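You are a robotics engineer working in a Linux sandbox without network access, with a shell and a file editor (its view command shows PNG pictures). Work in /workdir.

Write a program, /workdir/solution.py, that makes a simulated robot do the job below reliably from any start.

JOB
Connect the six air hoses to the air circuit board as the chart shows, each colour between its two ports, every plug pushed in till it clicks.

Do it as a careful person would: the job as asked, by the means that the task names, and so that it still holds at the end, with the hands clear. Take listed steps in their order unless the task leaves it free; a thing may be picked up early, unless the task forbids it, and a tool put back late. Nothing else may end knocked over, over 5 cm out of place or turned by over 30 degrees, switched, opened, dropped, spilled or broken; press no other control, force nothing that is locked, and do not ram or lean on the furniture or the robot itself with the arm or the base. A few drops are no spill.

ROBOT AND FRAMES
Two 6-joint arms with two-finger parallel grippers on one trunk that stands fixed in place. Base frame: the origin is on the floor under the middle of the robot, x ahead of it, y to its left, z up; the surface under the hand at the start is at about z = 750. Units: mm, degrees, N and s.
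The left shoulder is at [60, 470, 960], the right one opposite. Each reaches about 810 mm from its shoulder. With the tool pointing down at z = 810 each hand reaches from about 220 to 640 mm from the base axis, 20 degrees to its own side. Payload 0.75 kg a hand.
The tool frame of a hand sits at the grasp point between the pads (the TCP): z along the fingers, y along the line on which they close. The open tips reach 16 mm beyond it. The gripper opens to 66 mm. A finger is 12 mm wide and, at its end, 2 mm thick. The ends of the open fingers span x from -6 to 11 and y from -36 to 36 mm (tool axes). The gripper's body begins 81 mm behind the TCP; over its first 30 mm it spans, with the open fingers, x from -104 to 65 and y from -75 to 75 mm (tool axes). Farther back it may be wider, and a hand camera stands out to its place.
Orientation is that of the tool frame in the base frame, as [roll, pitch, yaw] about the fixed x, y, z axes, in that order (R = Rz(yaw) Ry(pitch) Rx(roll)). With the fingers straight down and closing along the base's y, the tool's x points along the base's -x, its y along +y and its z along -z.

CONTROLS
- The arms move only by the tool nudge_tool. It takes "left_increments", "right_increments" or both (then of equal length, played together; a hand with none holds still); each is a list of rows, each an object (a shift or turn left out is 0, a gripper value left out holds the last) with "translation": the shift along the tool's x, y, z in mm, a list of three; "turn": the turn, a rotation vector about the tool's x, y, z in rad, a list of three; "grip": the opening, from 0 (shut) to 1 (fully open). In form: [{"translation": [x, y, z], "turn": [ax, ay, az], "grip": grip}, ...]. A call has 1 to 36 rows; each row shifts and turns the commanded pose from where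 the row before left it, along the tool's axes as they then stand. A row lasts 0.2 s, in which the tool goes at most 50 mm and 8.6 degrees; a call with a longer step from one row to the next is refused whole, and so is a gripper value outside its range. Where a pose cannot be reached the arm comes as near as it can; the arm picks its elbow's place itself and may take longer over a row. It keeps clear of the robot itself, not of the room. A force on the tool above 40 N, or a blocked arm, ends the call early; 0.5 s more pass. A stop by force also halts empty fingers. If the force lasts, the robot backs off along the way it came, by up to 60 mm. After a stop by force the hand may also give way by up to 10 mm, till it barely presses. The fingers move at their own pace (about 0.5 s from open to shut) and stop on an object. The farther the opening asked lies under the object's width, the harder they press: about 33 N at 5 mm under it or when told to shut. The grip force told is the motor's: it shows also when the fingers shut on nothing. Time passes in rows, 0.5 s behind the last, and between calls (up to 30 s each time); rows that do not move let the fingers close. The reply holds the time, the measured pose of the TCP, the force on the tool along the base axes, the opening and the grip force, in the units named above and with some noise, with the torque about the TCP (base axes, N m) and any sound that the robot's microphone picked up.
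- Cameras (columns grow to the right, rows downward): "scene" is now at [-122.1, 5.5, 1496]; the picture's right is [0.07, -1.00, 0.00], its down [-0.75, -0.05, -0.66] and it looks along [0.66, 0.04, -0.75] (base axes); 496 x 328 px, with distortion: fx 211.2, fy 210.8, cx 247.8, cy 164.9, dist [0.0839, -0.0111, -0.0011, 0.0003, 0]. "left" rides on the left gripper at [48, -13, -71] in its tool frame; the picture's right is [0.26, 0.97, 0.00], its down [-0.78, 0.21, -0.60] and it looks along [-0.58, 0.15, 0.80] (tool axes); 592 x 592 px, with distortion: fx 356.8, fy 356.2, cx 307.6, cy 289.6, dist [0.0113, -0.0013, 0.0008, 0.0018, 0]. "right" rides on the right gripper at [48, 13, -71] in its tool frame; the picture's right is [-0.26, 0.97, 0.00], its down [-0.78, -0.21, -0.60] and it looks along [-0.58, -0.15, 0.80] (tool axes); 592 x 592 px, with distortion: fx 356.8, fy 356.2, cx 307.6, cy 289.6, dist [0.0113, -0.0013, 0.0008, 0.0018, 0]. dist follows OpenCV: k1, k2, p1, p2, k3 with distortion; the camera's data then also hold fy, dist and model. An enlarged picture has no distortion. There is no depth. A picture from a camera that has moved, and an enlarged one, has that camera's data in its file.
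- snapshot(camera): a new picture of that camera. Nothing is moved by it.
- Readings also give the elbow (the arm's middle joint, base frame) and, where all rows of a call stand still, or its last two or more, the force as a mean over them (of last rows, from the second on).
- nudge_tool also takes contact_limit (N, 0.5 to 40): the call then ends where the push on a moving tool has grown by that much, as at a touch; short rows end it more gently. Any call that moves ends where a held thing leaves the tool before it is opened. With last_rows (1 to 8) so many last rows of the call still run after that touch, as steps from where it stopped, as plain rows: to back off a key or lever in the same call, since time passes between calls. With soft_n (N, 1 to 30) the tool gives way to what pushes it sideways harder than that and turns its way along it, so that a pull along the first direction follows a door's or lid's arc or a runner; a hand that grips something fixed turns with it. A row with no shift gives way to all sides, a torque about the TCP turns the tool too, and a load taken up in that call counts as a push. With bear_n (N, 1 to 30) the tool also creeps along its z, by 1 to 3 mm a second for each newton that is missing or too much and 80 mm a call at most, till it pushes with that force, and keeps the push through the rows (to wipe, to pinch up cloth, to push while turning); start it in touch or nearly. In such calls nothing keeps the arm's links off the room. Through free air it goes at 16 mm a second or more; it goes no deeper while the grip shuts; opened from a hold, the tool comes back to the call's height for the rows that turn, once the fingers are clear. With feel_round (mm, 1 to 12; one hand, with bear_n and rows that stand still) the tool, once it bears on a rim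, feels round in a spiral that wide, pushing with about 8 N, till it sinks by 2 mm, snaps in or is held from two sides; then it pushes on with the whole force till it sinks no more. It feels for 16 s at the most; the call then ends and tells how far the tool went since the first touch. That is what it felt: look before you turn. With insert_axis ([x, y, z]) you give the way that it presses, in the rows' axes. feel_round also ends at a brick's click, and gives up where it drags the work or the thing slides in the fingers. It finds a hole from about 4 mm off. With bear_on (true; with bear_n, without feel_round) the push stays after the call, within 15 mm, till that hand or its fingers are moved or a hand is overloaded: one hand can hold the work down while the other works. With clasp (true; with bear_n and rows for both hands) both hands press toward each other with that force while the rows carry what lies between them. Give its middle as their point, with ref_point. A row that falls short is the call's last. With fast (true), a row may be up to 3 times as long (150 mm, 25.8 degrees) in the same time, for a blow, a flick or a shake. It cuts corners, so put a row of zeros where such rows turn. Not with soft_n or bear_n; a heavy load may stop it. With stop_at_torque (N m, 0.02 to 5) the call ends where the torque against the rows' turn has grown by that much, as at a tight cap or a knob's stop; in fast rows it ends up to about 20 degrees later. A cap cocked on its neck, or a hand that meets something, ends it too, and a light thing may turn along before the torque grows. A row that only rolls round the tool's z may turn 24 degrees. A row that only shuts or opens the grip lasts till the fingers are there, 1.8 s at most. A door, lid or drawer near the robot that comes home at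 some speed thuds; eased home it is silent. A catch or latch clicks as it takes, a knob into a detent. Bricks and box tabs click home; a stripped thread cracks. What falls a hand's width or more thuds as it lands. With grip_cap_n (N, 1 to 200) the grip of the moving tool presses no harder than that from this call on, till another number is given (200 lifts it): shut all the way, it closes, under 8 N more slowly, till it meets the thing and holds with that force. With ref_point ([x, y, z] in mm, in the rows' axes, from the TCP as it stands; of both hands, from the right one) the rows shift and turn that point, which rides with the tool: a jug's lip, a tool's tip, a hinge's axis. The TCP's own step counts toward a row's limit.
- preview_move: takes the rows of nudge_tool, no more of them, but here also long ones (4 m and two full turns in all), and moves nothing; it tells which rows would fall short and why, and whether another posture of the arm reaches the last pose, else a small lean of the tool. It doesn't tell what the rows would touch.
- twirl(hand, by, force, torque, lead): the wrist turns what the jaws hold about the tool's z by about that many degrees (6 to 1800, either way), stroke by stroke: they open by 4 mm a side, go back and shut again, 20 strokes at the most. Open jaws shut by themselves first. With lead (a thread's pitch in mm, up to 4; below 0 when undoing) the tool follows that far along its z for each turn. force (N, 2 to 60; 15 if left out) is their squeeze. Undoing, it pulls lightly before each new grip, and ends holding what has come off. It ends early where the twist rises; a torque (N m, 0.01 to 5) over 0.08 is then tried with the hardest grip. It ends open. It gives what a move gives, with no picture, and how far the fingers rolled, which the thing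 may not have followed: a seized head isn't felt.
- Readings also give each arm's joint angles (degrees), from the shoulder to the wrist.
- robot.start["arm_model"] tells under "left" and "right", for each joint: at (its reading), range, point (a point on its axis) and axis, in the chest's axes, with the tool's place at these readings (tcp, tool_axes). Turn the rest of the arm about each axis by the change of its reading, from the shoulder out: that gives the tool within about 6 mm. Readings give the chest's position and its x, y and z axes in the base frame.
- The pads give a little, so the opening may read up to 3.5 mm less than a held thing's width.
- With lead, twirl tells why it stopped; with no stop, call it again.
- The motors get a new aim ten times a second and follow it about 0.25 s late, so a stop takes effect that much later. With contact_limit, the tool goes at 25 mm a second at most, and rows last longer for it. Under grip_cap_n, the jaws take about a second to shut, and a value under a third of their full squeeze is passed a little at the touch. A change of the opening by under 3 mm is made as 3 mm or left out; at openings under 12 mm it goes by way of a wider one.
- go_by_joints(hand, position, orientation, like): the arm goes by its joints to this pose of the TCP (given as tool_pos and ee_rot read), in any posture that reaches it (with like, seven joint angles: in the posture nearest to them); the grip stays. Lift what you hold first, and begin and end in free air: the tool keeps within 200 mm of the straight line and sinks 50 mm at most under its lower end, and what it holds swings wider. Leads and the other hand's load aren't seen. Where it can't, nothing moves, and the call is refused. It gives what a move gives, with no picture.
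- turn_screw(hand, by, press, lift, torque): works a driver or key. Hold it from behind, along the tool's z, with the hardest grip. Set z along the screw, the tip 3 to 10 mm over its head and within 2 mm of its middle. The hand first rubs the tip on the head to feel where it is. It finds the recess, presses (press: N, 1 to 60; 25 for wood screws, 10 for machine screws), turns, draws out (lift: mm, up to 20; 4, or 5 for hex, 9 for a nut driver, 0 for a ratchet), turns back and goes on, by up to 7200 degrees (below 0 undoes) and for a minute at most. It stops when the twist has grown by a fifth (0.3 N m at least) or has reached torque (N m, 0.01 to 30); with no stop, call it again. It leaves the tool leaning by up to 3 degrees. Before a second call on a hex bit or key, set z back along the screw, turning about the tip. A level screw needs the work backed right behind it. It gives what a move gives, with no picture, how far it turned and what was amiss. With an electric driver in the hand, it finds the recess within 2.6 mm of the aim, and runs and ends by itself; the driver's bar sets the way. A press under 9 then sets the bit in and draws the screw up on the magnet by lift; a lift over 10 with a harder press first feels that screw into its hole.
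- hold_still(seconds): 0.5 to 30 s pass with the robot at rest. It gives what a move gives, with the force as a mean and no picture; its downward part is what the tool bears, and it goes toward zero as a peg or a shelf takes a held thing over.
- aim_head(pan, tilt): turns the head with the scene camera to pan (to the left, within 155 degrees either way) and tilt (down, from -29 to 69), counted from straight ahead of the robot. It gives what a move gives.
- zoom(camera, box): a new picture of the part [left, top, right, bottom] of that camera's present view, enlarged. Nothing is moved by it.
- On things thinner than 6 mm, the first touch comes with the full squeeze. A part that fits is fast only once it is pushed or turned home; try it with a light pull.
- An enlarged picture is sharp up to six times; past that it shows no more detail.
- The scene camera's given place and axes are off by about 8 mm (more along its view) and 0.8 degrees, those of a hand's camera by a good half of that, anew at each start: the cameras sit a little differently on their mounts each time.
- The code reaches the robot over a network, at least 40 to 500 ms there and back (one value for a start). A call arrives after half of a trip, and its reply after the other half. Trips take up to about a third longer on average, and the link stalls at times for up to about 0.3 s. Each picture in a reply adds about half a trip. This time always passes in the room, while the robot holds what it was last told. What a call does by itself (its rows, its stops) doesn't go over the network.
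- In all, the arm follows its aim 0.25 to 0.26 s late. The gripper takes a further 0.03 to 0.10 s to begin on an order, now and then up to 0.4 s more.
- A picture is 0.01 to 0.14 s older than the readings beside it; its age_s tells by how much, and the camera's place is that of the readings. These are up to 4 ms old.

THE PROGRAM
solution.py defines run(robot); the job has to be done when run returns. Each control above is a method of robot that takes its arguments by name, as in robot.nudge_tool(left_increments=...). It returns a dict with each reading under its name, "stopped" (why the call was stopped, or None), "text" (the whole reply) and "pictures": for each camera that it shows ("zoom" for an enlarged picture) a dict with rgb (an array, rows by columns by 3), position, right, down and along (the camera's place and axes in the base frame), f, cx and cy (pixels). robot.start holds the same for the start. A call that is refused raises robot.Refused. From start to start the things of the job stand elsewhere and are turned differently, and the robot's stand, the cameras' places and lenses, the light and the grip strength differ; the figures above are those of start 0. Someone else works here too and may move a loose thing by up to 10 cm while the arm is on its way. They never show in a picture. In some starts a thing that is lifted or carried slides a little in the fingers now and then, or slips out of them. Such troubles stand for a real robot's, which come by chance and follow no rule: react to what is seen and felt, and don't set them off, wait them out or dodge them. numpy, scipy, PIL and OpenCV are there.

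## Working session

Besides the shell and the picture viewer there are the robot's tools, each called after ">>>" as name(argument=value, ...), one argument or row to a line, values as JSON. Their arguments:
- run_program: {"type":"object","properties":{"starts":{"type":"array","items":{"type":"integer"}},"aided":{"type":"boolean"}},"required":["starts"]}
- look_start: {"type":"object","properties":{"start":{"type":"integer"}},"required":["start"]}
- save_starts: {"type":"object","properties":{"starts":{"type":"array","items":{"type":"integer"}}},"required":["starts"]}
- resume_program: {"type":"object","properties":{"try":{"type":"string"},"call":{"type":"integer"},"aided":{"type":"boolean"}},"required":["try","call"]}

Start 0 reads:
time_s: 0.0
left_tool_pos: [293.0, 199.8, 1125.4]
left_ee_rot: [179.5, -0.3, 180.0]
left_force: [0.2, -0.8, 0.1]
left_moment: [0.04, 0.06, -0.01]
left_gripper_width: 66.0
left_finger_force: 0.1
left_joint angles: [49.2, 1.3, 0.0, 75.8, 0.0, 103.5, 49.2]
left_elbow: [103.0, 420.0, 1258.9]
right_tool_pos: [341.8, -91.3, 1009.8]
right_ee_rot: [-179.3, -0.6, -179.9]
right_force: [-0.4, 0.6, -0.5]
right_moment: [0.01, -0.04, 0.01]
right_gripper_width: 66.0
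right_finger_force: 0.1
right_joint angles: [53.3, 23.7, 0.0, 66.6, 0.1, 90.7, 53.2]
right_elbow: [165.0, -330.1, 1211.1]
chest position: [0.0, -0.1, 959.8]
chest axes: [[1.0, 0.0, 0.0], [0.0, 1.0, 0.0], [0.0, 0.0, 1.0]]
head pan, tilt: [3.8, 48.7]
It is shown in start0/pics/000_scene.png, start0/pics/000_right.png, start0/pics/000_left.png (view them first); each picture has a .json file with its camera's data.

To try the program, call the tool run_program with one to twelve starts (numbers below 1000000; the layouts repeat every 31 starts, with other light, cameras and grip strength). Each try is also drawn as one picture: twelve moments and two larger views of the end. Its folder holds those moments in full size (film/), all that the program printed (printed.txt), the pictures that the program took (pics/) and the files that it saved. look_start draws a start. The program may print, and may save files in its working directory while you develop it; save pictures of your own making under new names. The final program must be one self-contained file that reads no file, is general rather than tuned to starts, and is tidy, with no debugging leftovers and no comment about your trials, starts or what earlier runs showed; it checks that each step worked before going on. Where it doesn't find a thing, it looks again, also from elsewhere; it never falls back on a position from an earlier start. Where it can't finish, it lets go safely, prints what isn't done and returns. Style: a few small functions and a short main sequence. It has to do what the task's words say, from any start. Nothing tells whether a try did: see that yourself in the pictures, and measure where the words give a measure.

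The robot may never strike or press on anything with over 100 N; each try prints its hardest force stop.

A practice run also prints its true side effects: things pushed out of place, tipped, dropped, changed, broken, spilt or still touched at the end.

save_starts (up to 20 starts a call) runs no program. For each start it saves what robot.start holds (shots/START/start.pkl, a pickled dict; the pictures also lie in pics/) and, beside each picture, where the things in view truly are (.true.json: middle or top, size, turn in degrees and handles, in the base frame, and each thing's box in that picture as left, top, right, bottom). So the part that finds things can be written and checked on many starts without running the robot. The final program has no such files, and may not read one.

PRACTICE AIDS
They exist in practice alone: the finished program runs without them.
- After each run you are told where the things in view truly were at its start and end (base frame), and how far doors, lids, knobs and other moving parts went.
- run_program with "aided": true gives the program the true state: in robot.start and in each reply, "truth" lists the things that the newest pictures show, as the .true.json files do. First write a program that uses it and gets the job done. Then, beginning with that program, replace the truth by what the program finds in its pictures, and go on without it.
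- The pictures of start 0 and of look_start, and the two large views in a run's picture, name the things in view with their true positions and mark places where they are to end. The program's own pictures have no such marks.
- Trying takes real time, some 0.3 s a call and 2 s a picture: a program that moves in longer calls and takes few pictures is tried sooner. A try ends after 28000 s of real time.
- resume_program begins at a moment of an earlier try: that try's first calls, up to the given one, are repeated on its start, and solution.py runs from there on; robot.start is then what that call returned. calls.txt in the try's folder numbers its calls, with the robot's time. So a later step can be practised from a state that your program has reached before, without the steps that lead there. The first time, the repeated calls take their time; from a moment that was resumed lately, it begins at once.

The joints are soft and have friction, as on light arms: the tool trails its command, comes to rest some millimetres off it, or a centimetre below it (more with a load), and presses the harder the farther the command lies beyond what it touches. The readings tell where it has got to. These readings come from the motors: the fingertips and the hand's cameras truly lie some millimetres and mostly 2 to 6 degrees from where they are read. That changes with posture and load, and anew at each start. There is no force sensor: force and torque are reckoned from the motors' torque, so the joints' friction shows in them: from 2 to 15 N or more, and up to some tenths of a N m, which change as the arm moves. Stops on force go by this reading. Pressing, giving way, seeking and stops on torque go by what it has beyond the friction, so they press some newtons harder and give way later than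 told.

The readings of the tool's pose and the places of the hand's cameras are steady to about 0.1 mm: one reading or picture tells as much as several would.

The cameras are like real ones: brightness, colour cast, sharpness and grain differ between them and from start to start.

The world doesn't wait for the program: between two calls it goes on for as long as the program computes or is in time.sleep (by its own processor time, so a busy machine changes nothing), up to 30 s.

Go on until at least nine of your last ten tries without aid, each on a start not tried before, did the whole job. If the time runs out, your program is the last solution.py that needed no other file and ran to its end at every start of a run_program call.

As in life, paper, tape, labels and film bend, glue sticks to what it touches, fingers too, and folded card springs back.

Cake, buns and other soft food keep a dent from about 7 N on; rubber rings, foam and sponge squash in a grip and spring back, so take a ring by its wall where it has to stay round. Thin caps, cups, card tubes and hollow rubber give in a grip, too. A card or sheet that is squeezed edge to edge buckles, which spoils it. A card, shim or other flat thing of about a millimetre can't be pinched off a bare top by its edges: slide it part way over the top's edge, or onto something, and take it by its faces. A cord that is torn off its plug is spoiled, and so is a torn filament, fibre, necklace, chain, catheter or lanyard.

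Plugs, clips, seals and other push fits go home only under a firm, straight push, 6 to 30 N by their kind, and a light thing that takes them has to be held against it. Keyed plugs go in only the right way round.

```bash
cd /workdir; ls -laR . | head -50; cat start0/pics/*.json; nproc; free -g; python3 -V; pip list 2>/dev/null | head -80
```

```text
.:
total 16
drwxr-xr-x  4 agent agent 4096 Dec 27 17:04 .
drwxr-xr-x 22 root  root  4096 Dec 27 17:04 ..
drwxr-xr-x  2 agent agent 4096 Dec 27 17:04 pics
drwxr-xr-x  3 agent agent 4096 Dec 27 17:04 start0

./pics:
total 8
drwxr-xr-x 2 agent agent 4096 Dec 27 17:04 .
drwxr-xr-x 4 agent agent 4096 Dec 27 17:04 ..

./start0:
total 12
drwxr-xr-x 3 agent agent 4096 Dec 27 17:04 .
drwxr-xr-x 4 agent agent 4096 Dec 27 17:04 ..
drwxr-xr-x 2 agent agent 4096 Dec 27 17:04 pics

./start0/pics:
total 1120
drwxr-xr-x 2 agent agent   4096 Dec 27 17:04 .
drwxr-xr-x 3 agent agent   4096 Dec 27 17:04 ..
-rw-r--r-- 1 agent agent    273 Jan  1  1970 000_left.json
-rw-r--r-- 1 agent agent 476350 Jan  1  1970 000_left.png
-rw-r--r-- 1 agent agent    275 Jan  1  1970 000_right.json
-rw-r--r-- 1 agent agent 415523 Jan  1  1970 000_right.png
-rw-r--r-- 1 agent agent    274 Jan  1  1970 000_scene.json
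-rw-r--r-- 1 agent agent 226390 Jan  1  1970 000_scene.png
{"position": [245.9, 186.2, 1196.3], "right": [-0.2561, 0.9666, 0.007], "down": [0.7792, 0.2021, 0.5933], "along": [0.5721, 0.1575, -0.8049], "f": 356.8, "cx": 307.6, "cy": 289.6, "fy": 356.2, "dist": [0.0113, -0.0013, 0.0008, 0.0018, 0], "model": "radial", "age_s": 0.032}{"position": [293.6, -78.3, 1080.7], "right": [0.2536, 0.9671, -0.0163], "down": [0.7819, -0.195, 0.5921], "along": [0.5695, -0.1629, -0.8057], "f": 356.8, "cx": 307.6, "cy": 289.6, "fy": 356.2, "dist": [0.0113, -0.0013, 0.0008, 0.0018, 0], "model": "radial", "age_s": 0.022}{"position": [-122.1, 5.5, 1496.0], "right": [0.0654, -0.9979, 0.0], "down": [-0.7498, -0.0492, -0.6598], "along": [0.6584, 0.0432, -0.7514], "f": 211.2, "cx": 247.8, "cy": 164.9, "fy": 210.8, "dist": [0.0839, -0.0111, -0.0011, 0.0003, 0], "model": "radial", "age_s": 0.035}2
               total        used        free      shared  buff/cache   available
Mem:               3           0           3           0           0           3
Swap:              0           0           0
Python 3.13.15
```

View /workdir/start0/pics/000_scene.png

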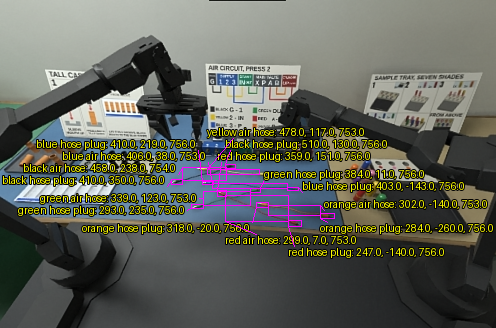

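View /workdir/start0/pics/000_right.png

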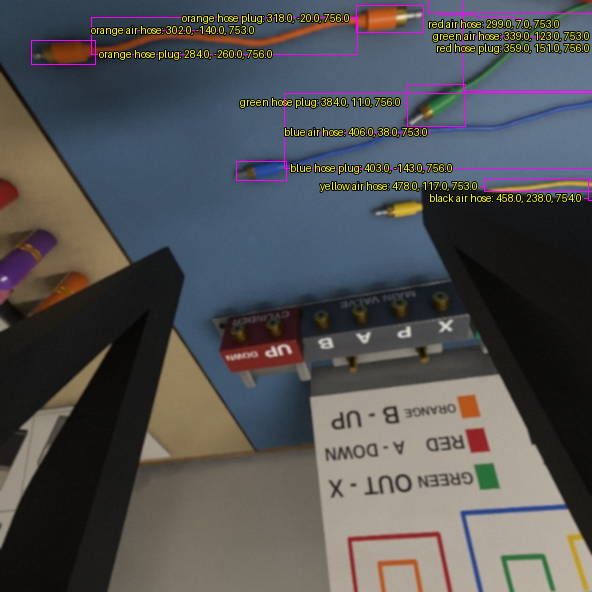

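View /workdir/start0/pics/000_left.png

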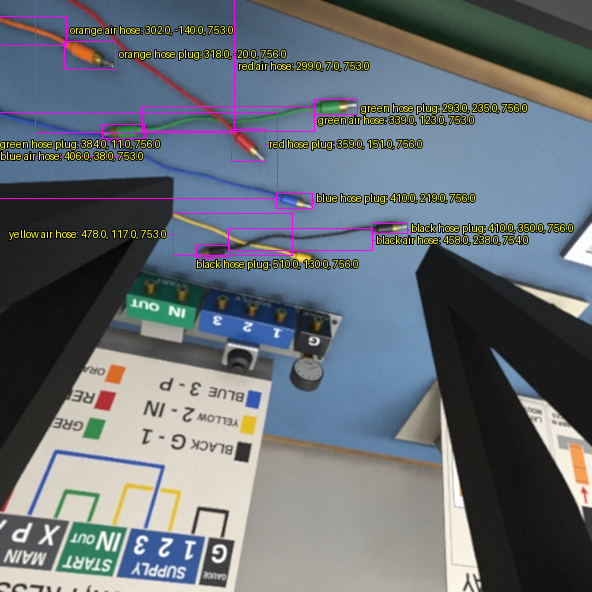

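>>> save_starts(
  starts=[0,1,2,3,4,5,6,7,8,9,10,11,12,13,14,15],
)

```text
shots/0: start.pkl, pics/000_scene.true.json, pics/000_right.true.json, pics/000_left.true.json
shots/1: start.pkl, pics/000_scene.true.json, pics/000_right.true.json, pics/000_left.true.json
shots/2: start.pkl, pics/000_scene.true.json, pics/000_right.true.json, pics/000_left.true.json
shots/3: start.pkl, pics/000_scene.true.json, pics/000_right.true.json, pics/000_left.true.json
shots/4: start.pkl, pics/000_scene.true.json, pics/000_right.true.json, pics/000_left.true.json
shots/5: start.pkl, pics/000_scene.true.json, pics/000_right.true.json, pics/000_left.true.json
shots/6: start.pkl, pics/000_scene.true.json, pics/000_right.true.json, pics/000_left.true.json
shots/7: start.pkl, pics/000_scene.true.json, pics/000_right.true.json, pics/000_left.true.json
shots/8: start.pkl, pics/000_scene.true.json, pics/000_right.true.json, pics/000_left.true.json
shots/9: start.pkl, pics/000_scene.true.json, pics/000_right.true.json, pics/000_left.true.json
shots/10: start.pkl, pics/000_scene.true.json, pics/000_right.true.json, pics/000_left.true.json
shots/11: start.pkl, pics/000_scene.true.json, pics/000_right.true.json, pics/000_left.true.json
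shots/12: start.pkl, pics/000_scene.true.json, pics/000_right.true.json, pics/000_left.true.json
shots/13: start.pkl, pics/000_scene.true.json, pics/000_right.true.json, pics/000_left.true.json
shots/14: start.pkl, pics/000_scene.true.json, pics/000_right.true.json, pics/000_left.true.json
shots/15: start.pkl, pics/000_scene.true.json, pics/000_right.true.json, pics/000_left.true.json
```

>>> look_start(
  start=1,
)

```text
time_s: 0.0
left_tool_pos: [336.1, 111.8, 1041.9]
left_ee_rot: [179.5, -0.5, -180.0]
left_force: [-0.6, 0.5, 0.0]
left_moment: [-0.01, -0.03, -0.01]
left_gripper_width: 65.9
left_finger_force: 0.1
left_joint angles: [52.4, 19.3, 0.0, 67.2, 0.1, 94.2, 52.3]
left_elbow: [155.0, 346.9, 1224.0]
right_tool_pos: [317.7, -156.0, 1048.1]
right_ee_rot: [-179.6, -0.3, -179.8]
right_force: [0.0, 0.1, -0.4]
right_moment: [0.02, -0.01, 0.01]
right_gripper_width: 65.9
right_finger_force: 0.2
right_joint angles: [50.6, 9.5, 0.0, 80.2, 0.0, 90.9, 50.4]
right_elbow: [129.2, -385.8, 1246.0]
chest position: [0.2, -0.0, 960.0]
chest axes: [[1.0, 0.0, 0.0], [0.0, 1.0, 0.0], [0.0, 0.0, 1.0]]
head pan, tilt: [2.2, 56.7]
pictures: runs/002_start1/pics/000_scene.png, runs/002_start1/pics/000_right.png, runs/002_start1/pics/000_left.png
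```

View /workdir/runs/002_start1/pics/000_scene.png

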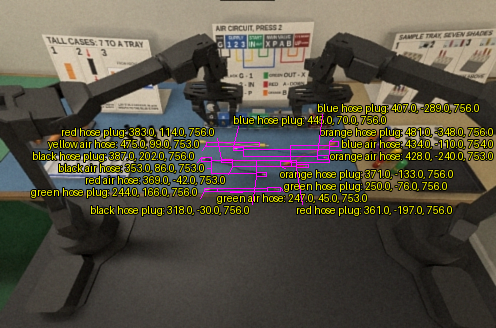

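>>> save_starts(
  starts=[16,17,18,19,20,21,22,23,24,25,26,27,28,29,30],
)

```text
shots/16: start.pkl, pics/000_scene.true.json, pics/000_right.true.json, pics/000_left.true.json
shots/17: start.pkl, pics/000_scene.true.json, pics/000_right.true.json, pics/000_left.true.json
shots/18: start.pkl, pics/000_scene.true.json, pics/000_right.true.json, pics/000_left.true.json
shots/19: start.pkl, pics/000_scene.true.json, pics/000_right.true.json, pics/000_left.true.json
shots/20: start.pkl, pics/000_scene.true.json, pics/000_right.true.json, pics/000_left.true.json
shots/21: start.pkl, pics/000_scene.true.json, pics/000_right.true.json, pics/000_left.true.json
shots/22: start.pkl, pics/000_scene.true.json, pics/000_right.true.json, pics/000_left.true.json
shots/23: start.pkl, pics/000_scene.true.json, pics/000_right.true.json, pics/000_left.true.json
shots/24: start.pkl, pics/000_scene.true.json, pics/000_right.true.json, pics/000_left.true.json
shots/25: start.pkl, pics/000_scene.true.json, pics/000_right.true.json, pics/000_left.true.json
shots/26: start.pkl, pics/000_scene.true.json, pics/000_right.true.json, pics/000_left.true.json
shots/27: start.pkl, pics/000_scene.true.json, pics/000_right.true.json, pics/000_left.true.json
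shots/28: start.pkl, pics/000_scene.true.json, pics/000_right.true.json, pics/000_left.true.json
shots/29: start.pkl, pics/000_scene.true.json, pics/000_right.true.json, pics/000_left.true.json
shots/30: start.pkl, pics/000_scene.true.json, pics/000_right.true.json, pics/000_left.true.json
```

```bash
cd /workdir; mkdir -p dev v; cat > dev/mont.py <<'E'
import sys,cv2,numpy as np
def mont(files,cols,scale=1.0,out='v/m.png',rot=False,label=True):
    ims=[]
    for f in files:
        im=cv2.imread(f) if isinstance(f,str) else f
        if rot: im=im[::-1,::-1].copy()
        im=cv2.resize(im,None,fx=scale,fy=scale,interpolation=cv2.INTER_AREA if scale<1 else cv2.INTER_CUBIC)
        if label and isinstance(f,str): cv2.putText(im,f[-28:],(3,12),0,0.4,(0,255,255),1)
        ims.append(im)
    h=max(i.shape[0] for i in ims);w=max(i.shape[1] for i in ims)
    rows=(len(ims)+cols-1)//cols
    M=np.zeros((rows*h,cols*w,3),np.uint8)
    for k,i in enumerate(ims):
        M[k//cols*h:k//cols*h+i.shape[0],k%cols*w:k%cols*w+i.shape[1]]=i
    cv2.imwrite(out,M)
if __name__=='__main__':
    mont(sys.argv[4:],int(sys.argv[1]),float(sys.argv[2]),sys.argv[3])
E
python3 dev/mont.py 4 1 v/m.png shots/{0..15}/pics/000_scene.png
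```

```text
(no output)
```

View /workdir/v/m.png

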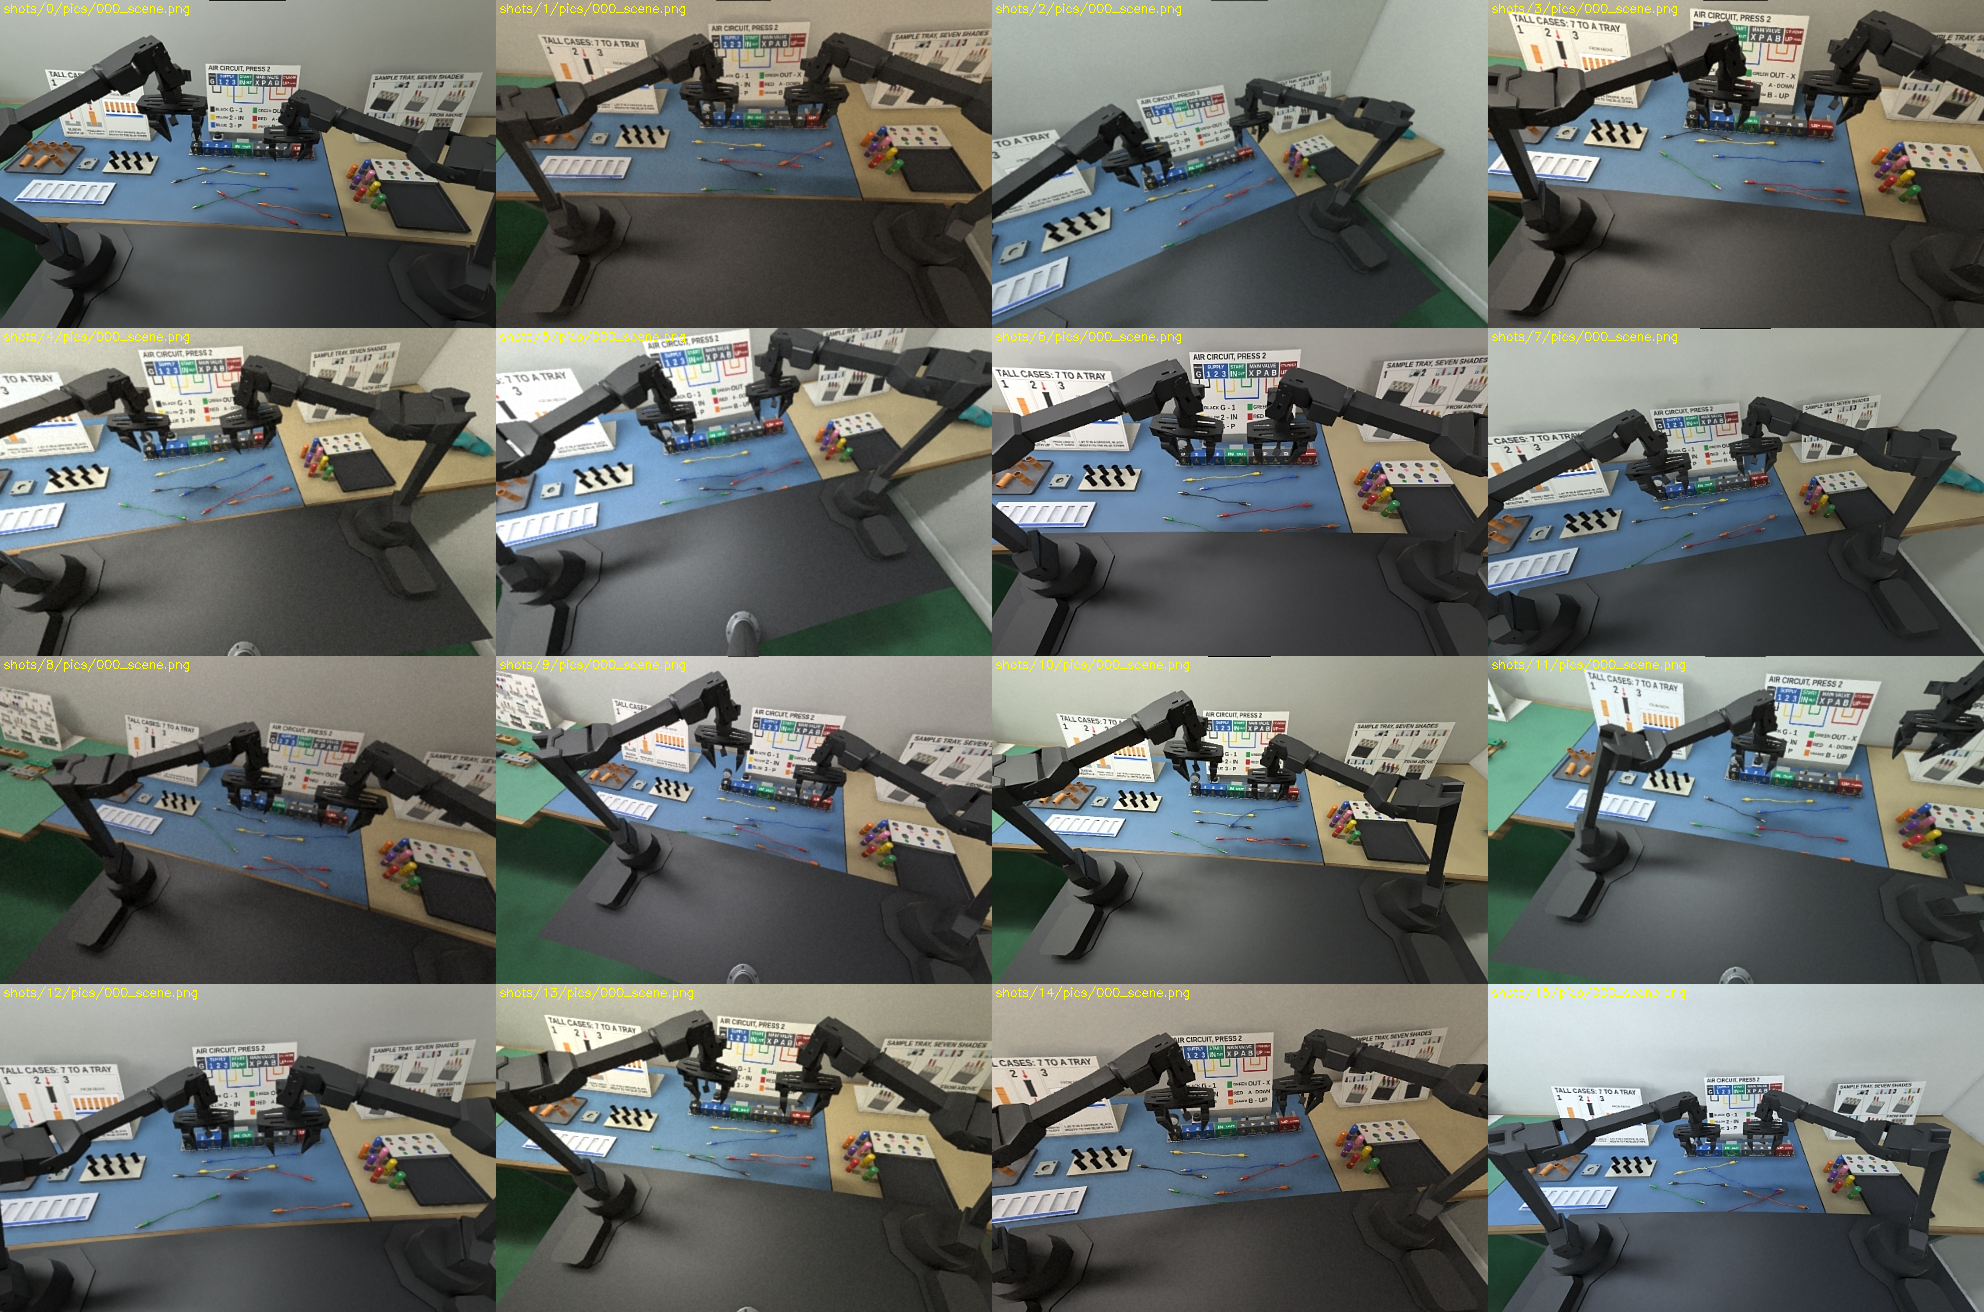

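```bash
cd /workdir; python3 - <<'E'
import sys; sys.path.insert(0,'dev')
from mont import mont
mont([f'shots/{i}/pics/000_{c}.png' for i in (1,2,3,6,8,13) for c in ('left','right')],4,0.8,'v/m.png',rot=True)
import json,pickle,numpy as np
for i in range(31):
    T={}
    for c in ('scene','left','right'):
        for t in json.load(open(f'shots/{i}/pics/000_{c}.true.json'))['things']:
            T[(t['name'],tuple(t['centre']))]=t
    d=pickle.load(open(f'shots/{i}/start.pkl','rb'))
    print(i,d['pictures']['scene']['position'],d['pictures']['scene']['f'],d['pictures']['scene']['rgb'].shape,d['pictures']['left']['f'],d['pictures']['left']['rgb'].shape, ' '.join(f"{k[0][:3]}{int(k[1][0])},{int(k[1][1])},{int(k[1][2])}" for k in sorted(T) if 'plug' in k[0]), {k[0] for k in T if 'hose' not in k[0]})
E
```

```text
0 [-122.1    5.5 1496. ] 211.2 (328, 496, 3) 356.8 (592, 592, 3) bla410,350,756 bla510,130,756 blu403,-143,756 blu410,219,756 gre293,235,756 gre384,11,756 ora284,-260,756 ora318,-20,756 red247,-140,756 red359,151,756 set()
1 [-131.     2.9 1484.7] 209.4 (328, 496, 3) 356.8 (592, 592, 3) bla318,-30,756 bla387,202,756 blu407,-289,756 blu445,70,756 gre244,166,756 gre250,-76,756 ora371,-133,756 ora481,-348,756 red361,-197,756 red383,114,756 set()
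2 [-126.6  -34.2 1499.4] 184.9 (328, 496, 3) 356.8 (592, 592, 3) bla455,250,756 bla456,8,756 blu361,26,756 blu436,-328,756 gre227,125,756 ora343,-163,756 ora346,-405,756 red293,59,756 red332,-251,756 yel468,163,756 set()
3 [-129.9    9.6 1486.5] 242.3 (328, 496, 3) 356.8 (592, 592, 3) bla463,339,756 bla483,107,756 blu394,124,756 blu409,-238,756 gre267,117,756 gre382,330,756 ora255,-304,756 ora272,-63,756 red293,5,756 red295,-307,756 set()
4 [-132.8  -12.4 1483.9] 205.1 (328, 496, 3) 356.8 (592, 592, 3) bla370,33,756 bla392,274,756 blu357,158,756 blu462,-188,756 gre247,167,756 gre342,389,756 ora282,-30,756 ora310,-271,756 red259,79,756 red386,-206,756 set()
5 [-139.8  -17.9 1478.3] 191.7 (328, 496, 3) 356.8 (592, 592, 3) bla240,-195,756 bla297,40,756 blu340,-228,756 blu368,131,756 gre253,-42,756 gre272,199,756 red293,-86,756 red330,-397,756 yel444,-184,756 yel460,98,756 {'tall black liner'}
6 [-1.2840e+02  4.0000e-01  1.4876e+03] 231.9 (328, 496, 3) 356.8 (592, 592, 3) bla328,-5,756 bla377,232,756 blu400,154,756 blu461,-203,756 gre266,269,756 ora218,-67,756 ora238,-308,756 red279,74,756 red326,-234,756 yel442,222,756 set()
7 [-123.6  -14.9 1495.5] 187.1 (328, 496, 3) 356.8 (592, 592, 3) bla410,107,756 bla419,348,756 blu439,38,756 blu450,-323,756 gre211,346,756 gre310,125,756 ora279,-22,756 ora328,-259,756 red254,129,756 red272,-182,756 set()
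8 [-125.3   22.8 1495.6] 199.0 (328, 496, 3) 356.8 (592, 592, 3) bla508,132,756 bla522,373,756 blu423,101,756 blu523,-247,756 gre317,214,756 ora259,-171,756 ora310,64,756 red248,131,756 red329,-170,756 yel424,216,756 set()
9 [-132.6   19.6 1485.7] 182.9 (328, 496, 3) 356.8 (592, 592, 3) bla323,326,756 bla340,85,756 blu371,125,756 blu407,-235,756 gre221,414,756 gre266,176,756 ora221,-197,756 ora238,44,756 red271,-142,756 red308,168,756 set()
10 [-127.7    6.  1488.8] 185.5 (328, 496, 3) 356.8 (592, 592, 3) bla379,0,756 bla396,242,756 blu384,89,760 blu534,-227,756 gre246,111,756 gre323,341,756 ora301,-245,756 ora312,-3,756 red307,137,756 red331,-175,756 set()
11 [-134.2   14.1 1482.7] 210.1 (328, 496, 3) 356.8 (592, 592, 3) bla329,-2,756 bla394,232,756 blu368,1,756 blu457,-349,756 gre256,10,756 gre260,252,756 ora217,-332,756 red291,-5,756 red298,-317,756 yel420,74,756 yel462,-205,756 set()
12 [-121.8   -6.1 1496.4] 237.9 (328, 496, 3) 356.8 (592, 592, 3) bla408,-13,756 bla438,227,756 blu503,127,756 blu517,-235,756 gre252,317,756 gre339,91,756 ora265,-118,756 ora273,-360,756 red389,-259,756 red418,33,761 set()
13 [-130.8   10.6 1485.7] 204.3 (328, 496, 3) 356.8 (592, 592, 3) bla239,70,756 bla288,307,756 blu367,233,756 blu464,-116,756 gre297,222,756 gre308,464,756 ora332,46,756 ora351,-196,756 red302,141,756 red313,-171,756 set()
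14 [-125.8   -7.9 1491.3] 218.4 (328, 496, 3) 356.8 (592, 592, 3) bla330,90,756 bla404,320,756 blu355,-213,756 blu366,149,756 gre281,188,756 ora250,-219,756 ora252,23,756 red304,-69,756 red380,-372,756 yel461,198,756 set()
15 [-1.192e+02  1.000e-01  1.500e+03] 180.6 (328, 496, 3) 356.8 (592, 592, 3) bla342,61,756 bla353,303,756 blu321,-186,756 blu434,153,756 gre257,163,756 gre337,391,756 ora236,-281,756 ora301,-48,756 red308,-196,756 yel412,292,756 set()
16 [-131.3    3.  1484.5] 255.4 (328, 496, 3) 356.8 (592, 592, 3) bla487,395,756 bla528,157,756 blu425,116,756 blu452,-245,756 gre252,361,756 gre276,120,756 ora303,-124,756 ora316,118,756 red360,128,756 red367,-184,756 set()
17 [-133.4  -16.6 1484.1] 225.6 (328, 496, 3) 356.8 (592, 592, 3) bla445,232,756 bla455,-10,756 blu422,128,756 blu465,-231,756 gre264,60,756 gre330,293,756 ora296,-340,756 ora368,-109,756 red245,-220,756 red322,83,756 set()
18 [-139.3   16.3 1478.4] 223.7 (328, 496, 3) 356.8 (592, 592, 3) bla324,-75,756 bla330,166,756 blu475,148,756 blu493,-213,756 gre224,19,756 gre279,255,756 ora238,-264,756 ora265,-23,756 red284,82,756 red339,-225,756 set()
19 [-121.3   10.5 1497.9] 205.2 (328, 496, 3) 356.8 (592, 592, 3) bla311,207,756 bla336,-34,756 blu375,-233,756 blu455,120,756 gre212,60,756 gre294,288,756 ora260,56,756 ora316,-179,756 red216,-7,756 red309,-305,756 set()
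20 [-1.3200e+02 -1.2000e+00  1.4837e+03] 181.0 (328, 496, 3) 356.8 (592, 592, 3) bla355,86,756 bla424,318,756 blu406,-153,756 blu446,207,756 gre351,163,756 gre402,-74,756 ora246,-234,756 ora283,5,756 red317,123,756 red347,-187,756 set()
21 [-121.1  -12.8 1498.6] 229.0 (328, 496, 3) 356.8 (592, 592, 3) bla454,314,756 bla517,80,756 blu422,42,756 blu440,-318,756 gre252,263,756 gre253,21,756 ora293,-327,756 ora367,-97,756 red246,-299,756 red342,-3,756 set()
22 [-136.3   30.9 1486. ] 224.9 (328, 496, 3) 356.8 (592, 592, 3) bla260,250,756 bla342,22,756 blu479,141,756 blu487,-221,756 gre235,175,756 gre261,415,756 ora205,-230,756 ora244,9,756 red249,75,756 red295,-234,756 set()
23 [-123.2  -20.3 1497.7] 223.2 (328, 496, 3) 356.8 (592, 592, 3) bla372,88,756 bla469,309,756 blu510,47,756 blu544,-312,756 gre268,10,756 gre331,244,756 ora247,-75,756 ora305,-310,756 red380,-84,756 red503,-370,756 set()
24 [-126.4   11.8 1491.2] 180.7 (328, 496, 3) 356.8 (592, 592, 3) bla435,264,756 bla497,30,756 blu412,17,756 blu448,-343,756 gre248,270,756 gre276,29,756 ora298,-98,756 ora384,-324,756 red325,-259,756 red364,51,756 set()
25 [-130.    18.7 1488.4] 202.6 (328, 496, 3) 356.8 (592, 592, 3) bla396,158,756 bla452,393,756 blu437,192,756 blu501,-165,756 gre254,206,756 gre354,427,756 ora281,-186,756 ora282,56,756 red314,147,756 red328,-164,756 set()
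26 [-133.6   14.6 1483.5] 215.9 (328, 496, 3) 356.8 (592, 592, 3) bla316,-22,756 bla406,203,756 blu358,134,756 blu418,-222,756 gre278,302,756 gre314,63,756 ora272,-116,756 ora298,-356,756 red261,-250,756 red352,48,756 set()
27 [-122.6  -10.5 1496. ] 227.3 (328, 496, 3) 356.8 (592, 592, 3) bla322,-24,756 bla356,216,756 blu392,-344,756 blu476,8,756 gre263,61,756 gre280,302,756 ora216,-53,756 ora229,-295,756 red277,-262,756 red301,49,756 set()
28 [-131.3   20.  1487.2] 235.6 (328, 496, 3) 356.8 (592, 592, 3) bla335,271,756 bla354,30,756 blu471,-188,756 blu489,174,756 gre200,366,756 gre285,139,756 ora192,-290,756 ora217,-49,756 red293,0,756 red327,-310,756 set()
29 [-121.3   -3.5 1497. ] 219.1 (328, 496, 3) 356.8 (592, 592, 3) bla388,338,756 bla390,96,756 blu426,187,756 blu441,-175,756 gre324,426,756 gre356,186,756 ora234,100,756 ora246,-141,756 red336,121,756 red400,-184,756 set()
30 [-128.4  -18.8 1490.4] 245.6 (328, 496, 3) 356.8 (592, 592, 3) bla421,149,756 bla504,-78,756 blu434,6,756 blu509,-347,756 gre351,51,756 gre433,279,756 ora390,-182,756 ora432,-420,756 red316,-411,756 red318,-99,756 set()
```

View /workdir/v/m.png

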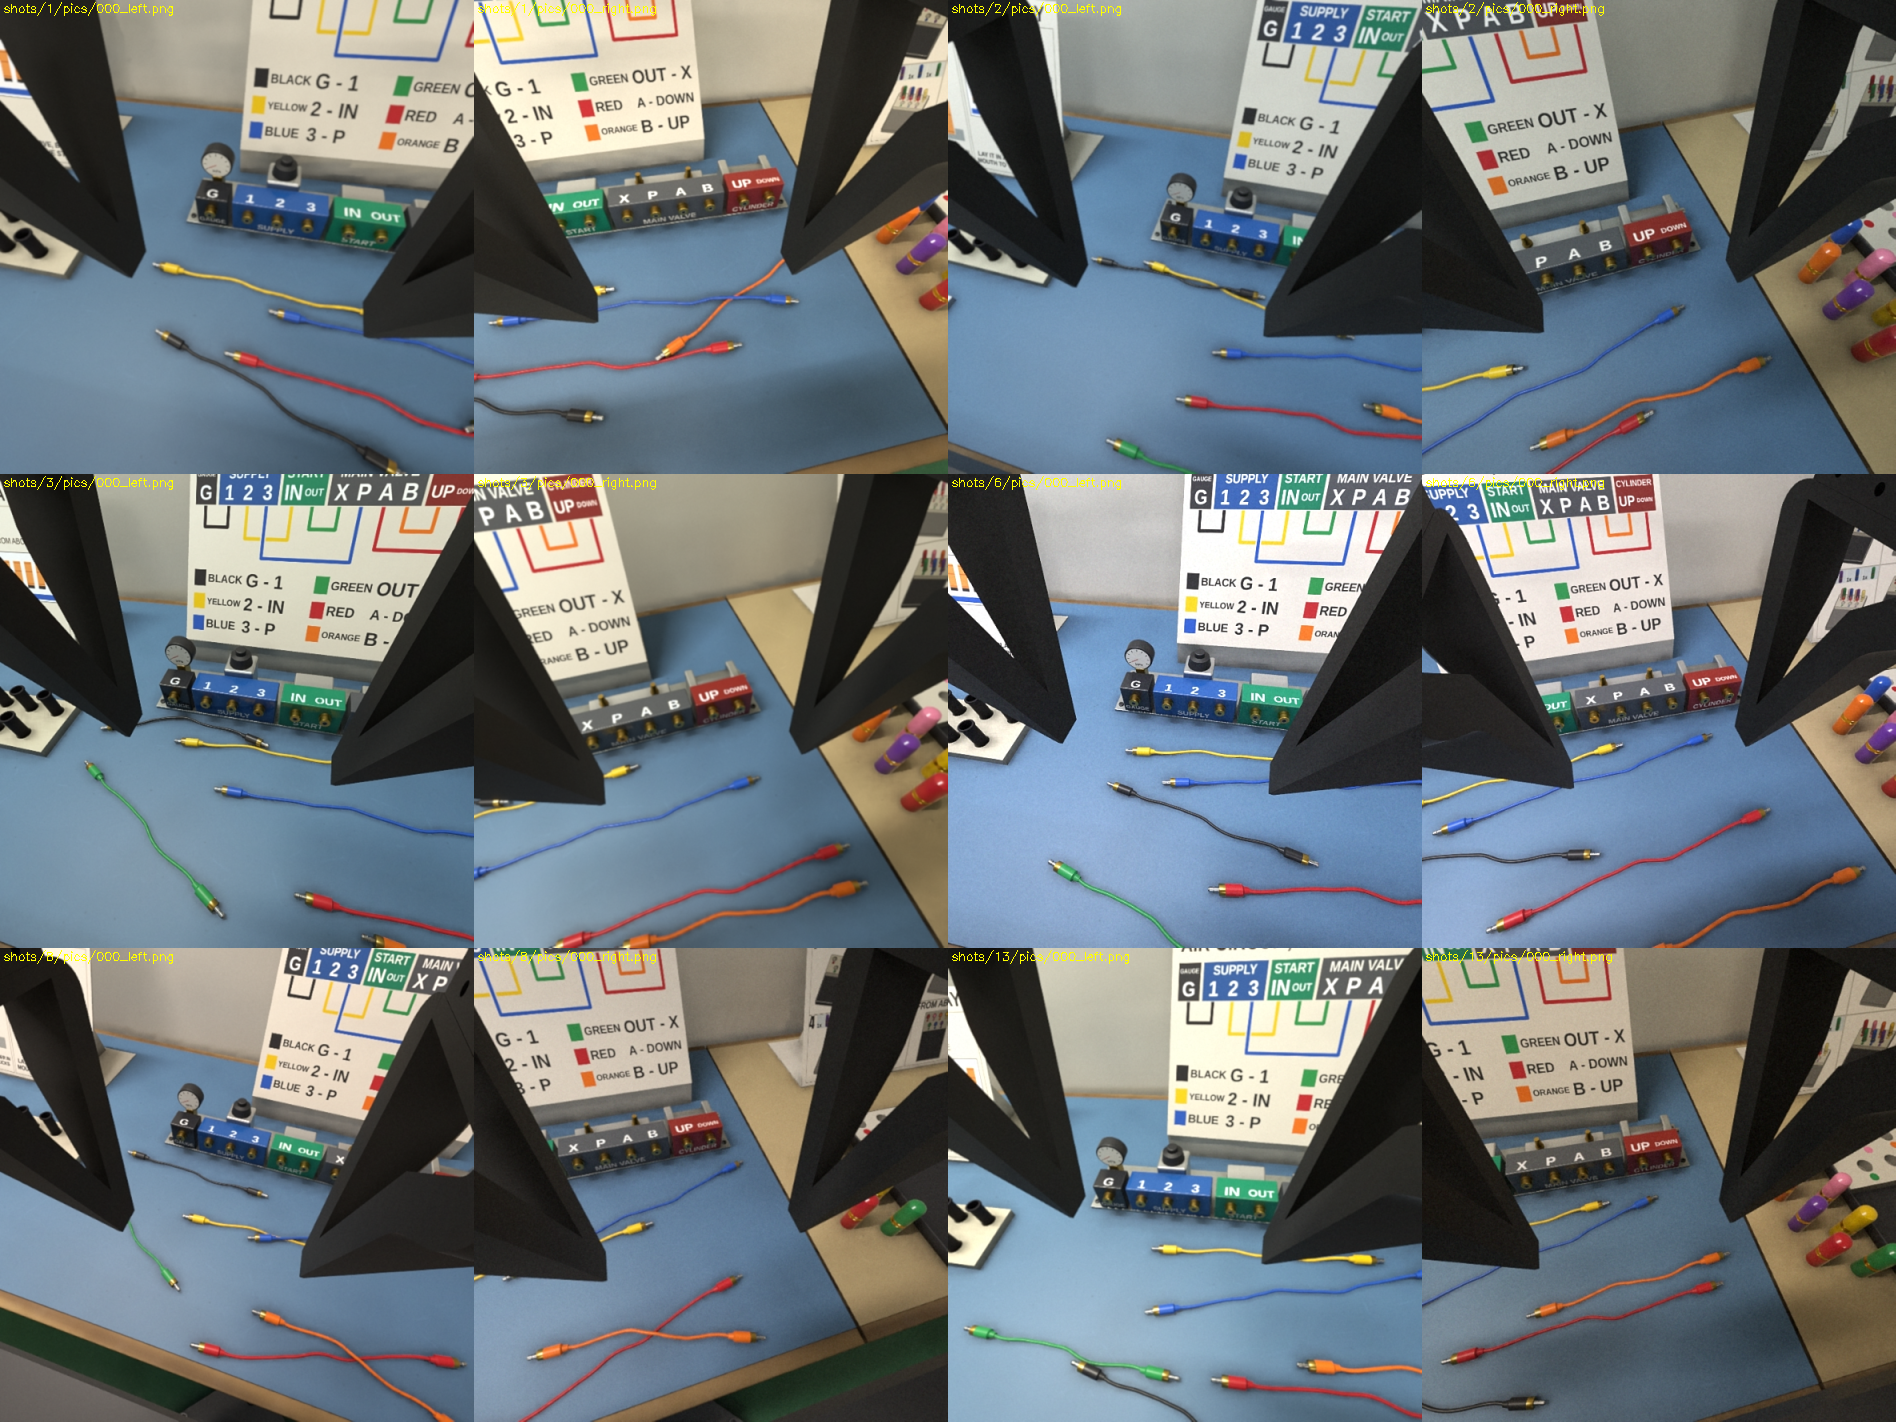

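```bash
cd /workdir; cat > dev/base.py <<'E'
import numpy as np, cv2, pickle, time
from scipy.spatial.transform import Rotation as Rot
np.set_printoptions(precision=1,suppress=True,linewidth=160)
def rpy(a): return Rot.from_euler('xyz',a,degrees=True).as_matrix()
def Rz(d): return rpy([0,0,d])
def Ry(d): return rpy([0,d,0])
def Rx(d): return rpy([d,0,0])
DOWN=np.diag([-1.,1,-1])
class Arm:
    def __init__(s,robot,side):
        s.r=robot;s.side=side;s.last=robot.start
        s.p,s.R=s.read()
    def read(s,rep=None):
        rep=rep or s.last
        return np.array(rep[s.side+'_tool_pos'],float),rpy(rep[s.side+'_ee_rot'])
    def rows(s,p,R,step=40,astep=8,grip=None):
        rv=Rot.from_matrix(s.R.T@R).as_rotvec()
        n=max(1,int(np.ceil(max(np.linalg.norm(p-s.p)/step,np.degrees(np.linalg.norm(rv))/astep))))
        out=[];Rk=s.R
        for k in range(n):
            row={'translation':list(map(float,Rk.T@(p-s.p)/n)),'turn':list(map(float,rv/n))}
            if grip is not None: row['grip']=grip
            out.append(row);Rk=Rk@Rot.from_rotvec(rv/n).as_matrix()
        s.p,s.R=np.array(p,float),R
        return out
    def go(s,p,R=None,step=40,grip=None,**kw):
        R=s.R if R is None else R
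        rows=s.rows(np.array(p,float),R,step,grip=grip)
        return s.play(rows,**kw)
    def play(s,rows,**kw):
        s.last=s.r.nudge_tool(**{s.side+'_increments':rows},**kw)
        q,Q=s.read()
        print(s.side,'t',s.last['time_s'],'cmd',s.p,'err',q-s.p,'rot',np.degrees(Rot.from_matrix(Q@s.R.T).as_rotvec()),'F',s.last[s.side+'_force'],'w',s.last[s.side+'_gripper_width'],s.last['stopped'],list(s.last.get('pictures',{})))
        return s.last
E
cat dev/base.py > solution.py; cat >> solution.py <<'E'
def run(robot):
    L=Arm(robot,'left');R=Arm(robot,'right')
    log=[]
    r=L.go([330,330,1050],DOWN);print(r['text'])
    R.go([330,-330,1050],DOWN)
    r=robot.zoom(camera='scene',box=[170,55,330,170]);print(r['text']);log.append(r)
    r=robot.zoom(camera='scene',box=[170,130,340,235]);log.append(r)
    L.go([450,170,900],DOWN)
    r=robot.snapshot(camera='left');print(r['text']);log.append(r)
    L.go([490,130,830],DOWN)
    r=robot.snapshot(camera='left');log.append(r)
    r=robot.zoom(camera='left',box=[200,150,420,370]);log.append(r)
    L.go([490,130,830],Ry(-25)@DOWN)
    r=robot.snapshot(camera='left');log.append(r)
    L.go([410,219,800],Rz(90)@DOWN)
    r=robot.snapshot(camera='left');log.append(r)
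    L.go([410,219,800],Rz(90)@DOWN,grip=0.2)
    r=robot.snapshot(camera='left');log.append(r)
    r=robot.snapshot(camera='scene');log.append(r)
    pickle.dump(log,open('log.pkl','wb'))
E
```

```text
(no output)
```

>>> run_program(
  starts=[0],
  aided=true,
)

```text
start 0: the program ran to its end; ended at 14 s after 16 calls; force stops 0; side effects: none; picture: runs/004_start0/film.png
truly, at the start (base frame, mm): green air hose middle [339.0, 123.0, 753.0]; green hose plug middle [293.0, 235.0, 756.0], turned -159.0 degrees; green hose plug middle [384.0, 11.0, 756.0], turned 26.0 degrees; orange air hose middle [302.0, -140.0, 753.0]; orange hose plug middle [318.0, -20.0, 756.0], turned -17.0 degrees; orange hose plug middle [284.0, -260.0, 756.0], turned 176.0 degrees; red air hose middle [299.0, 7.0, 753.0]; red hose plug middle [359.0, 151.0, 756.0], turned -120.0 degrees; red hose plug middle [247.0, -140.0, 756.0], turned 94.0 degrees; black air hose middle [458.0, 238.0, 754.0]; black hose plug middle [410.0, 350.0, 756.0], turned -159.0 degrees; black hose plug middle [510.0, 130.0, 756.0], turned -62.0 degrees; blue air hose middle [406.0, 38.0, 753.0]; blue hose plug middle [410.0, 219.0, 756.0], turned 178.0 degrees; blue hose plug middle [403.0, -143.0, 756.0], turned 177.0 degrees; yellow air hose middle [478.0, 117.0, 753.0]
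truly, at the end (base frame, mm): green air hose middle [339.0, 123.0, 753.0]; green hose plug middle [293.0, 235.0, 756.0], turned -159.0 degrees; green hose plug middle [384.0, 11.0, 756.0], turned 26.0 degrees; orange air hose middle [302.0, -140.0, 753.0]; orange hose plug middle [318.0, -20.0, 756.0], turned -17.0 degrees; orange hose plug middle [284.0, -260.0, 756.0], turned 176.0 degrees; red air hose middle [299.0, 7.0, 753.0]; red hose plug middle [359.0, 151.0, 756.0], turned -120.0 degrees; red hose plug middle [247.0, -140.0, 756.0], turned 94.0 degrees; black air hose middle [458.0, 238.0, 754.0]; black hose plug middle [410.0, 350.0, 756.0], turned -159.0 degrees; black hose plug middle [510.0, 130.0, 756.0], turned -62.0 degrees; blue air hose middle [406.0, 38.0, 753.0]; blue hose plug middle [410.0, 219.0, 756.0], turned 178.0 degrees; blue hose plug middle [403.0, -143.0, 756.0], turned 177.0 degrees; yellow air hose middle [478.0, 117.0, 753.0]
left t 1.4 cmd [ 330.  330. 1050.] err [ 1.1 -3.2 -4.3] rot [ 0.4  1.  -0.2] F [8.0, -5.0, 3.1] w 66.0 None []
time_s: 1.4
left_tool_pos: [331.1, 326.8, 1045.7]
left_ee_rot: [179.6, -1.0, 179.8]
left_force: [8.0, -5.0, 3.1]
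left_moment: [0.11, 0.14, 0.01]
left_gripper_width: 66.0
left_finger_force: 0.0
left_joint angles: [27.8, -9.2, 0.0, 103.0, 0.1, 87.2, 27.5]
left_elbow: [69.9, 465.1, 1266.0]
right_tool_pos: [341.7, -91.4, 1009.7]
right_ee_rot: [-179.3, -0.6, -179.9]
right_force: [3.1, 3.3, 2.2]
right_moment: [-0.1, 0.13, 0.01]
right_gripper_width: 66.0
right_finger_force: 0.1
right_joint angles: [53.3, 23.7, 0.0, 66.6, 0.1, 90.6, 53.2]
right_elbow: [165.0, -330.1, 1211.1]
left joints allow a turn about the tool's z of: [200.0, -140.0]
chest position: [0.0, -0.1, 959.8]
chest axes: [[1.0, 0.0, 0.0], [0.0, 1.0, 0.0], [0.0, 0.0, 1.0]]
head pan, tilt: [3.8, 48.7]
right t 3.4 cmd [ 330. -330. 1050.] err [ 5.7  1.  -1.8] rot [0.3 0.1 0.1] F [8.2, 2.8, 2.9] w 66.0 None []
2.88 times; it has an f, cx and cy of its own
left t 5.8 cmd [450. 170. 900.] err [-2.5  3.5 -1.3] rot [-0.   0.3  0.1] F [-9.4, 8.4, -1.6] w 66.0 None []
taken
left t 7.2 cmd [490. 130. 830.] err [-0.7  2.3  2. ] rot [-0.2  0.2  0.1] F [-13.1, 10.7, -0.1] w 66.0 None []
left t 9.2 cmd [490. 130. 830.] err [ -1.6   2.2 -17.1] rot [1.2 1.7 0.2] F [10.4, -10.7, -4.4] w 66.0 None []
left t 12.4 cmd [410. 219. 800.] err [ -2.5  -2.1 -10.9] rot [ 0.9  1.1 -0.7] F [7.4, -6.9, -3.5] w 66.0 None []
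left t 13.8 cmd [410. 219. 800.] err [ -3.5  -1.9 -10.8] rot [ 0.7  1.2 -0.4] F [3.0, -3.8, -4.1] w 13.6 None []
```

```bash
cd /workdir; ls -R runs/004_start0 | head -60; cat runs/004_start0/calls.txt | cut -c1-200; ls runs/004_start0/pics/*.png
```

```text
runs/004_start0:
calls.txt
film
film.png
log.pkl
pics
printed.txt
solution.py

runs/004_start0/film:
00_0s.png
01_0s.png
02_6s.png
03_6s.png
04_6s.png
05_12s.png
06_12s.png
07_14s.png
08_14s.png
09_14s.png
10_14s.png
11_14s.png

runs/004_start0/pics:
000_left.json
000_left.png
000_right.json
000_right.png
000_scene.json
000_scene.png
003_zoom.json
003_zoom.png
004_zoom.json
004_zoom.png
007_left.json
007_left.png
009_left.json
009_left.png
010_zoom.json
010_zoom.png
012_left.json
012_left.png
015_left.json
015_left.png
017_left.json
017_left.png
018_scene.json
018_scene.png
1 1.4 s nudge_tool
2 3.4 s nudge_tool
3 3.5 s zoom
4 3.7 s zoom
5 5.8 s nudge_tool
6 5.9 s snapshot
7 7.2 s nudge_tool
8 7.3 s snapshot
9 7.5 s zoom
10 9.2 s nudge_tool
11 9.3 s snapshot
12 12.4 s nudge_tool
13 12.6 s snapshot
14 13.8 s nudge_tool
15 14.0 s snapshot
16 14.2 s snapshot
runs/004_start0/pics/000_left.png
runs/004_start0/pics/000_right.png
runs/004_start0/pics/000_scene.png
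runs/004_start0/pics/003_zoom.png
runs/004_start0/pics/004_zoom.png
runs/004_start0/pics/007_left.png
runs/004_start0/pics/009_left.png
runs/004_start0/pics/010_zoom.png
runs/004_start0/pics/012_left.png
runs/004_start0/pics/015_left.png
runs/004_start0/pics/017_left.png
runs/004_start0/pics/018_scene.png
```

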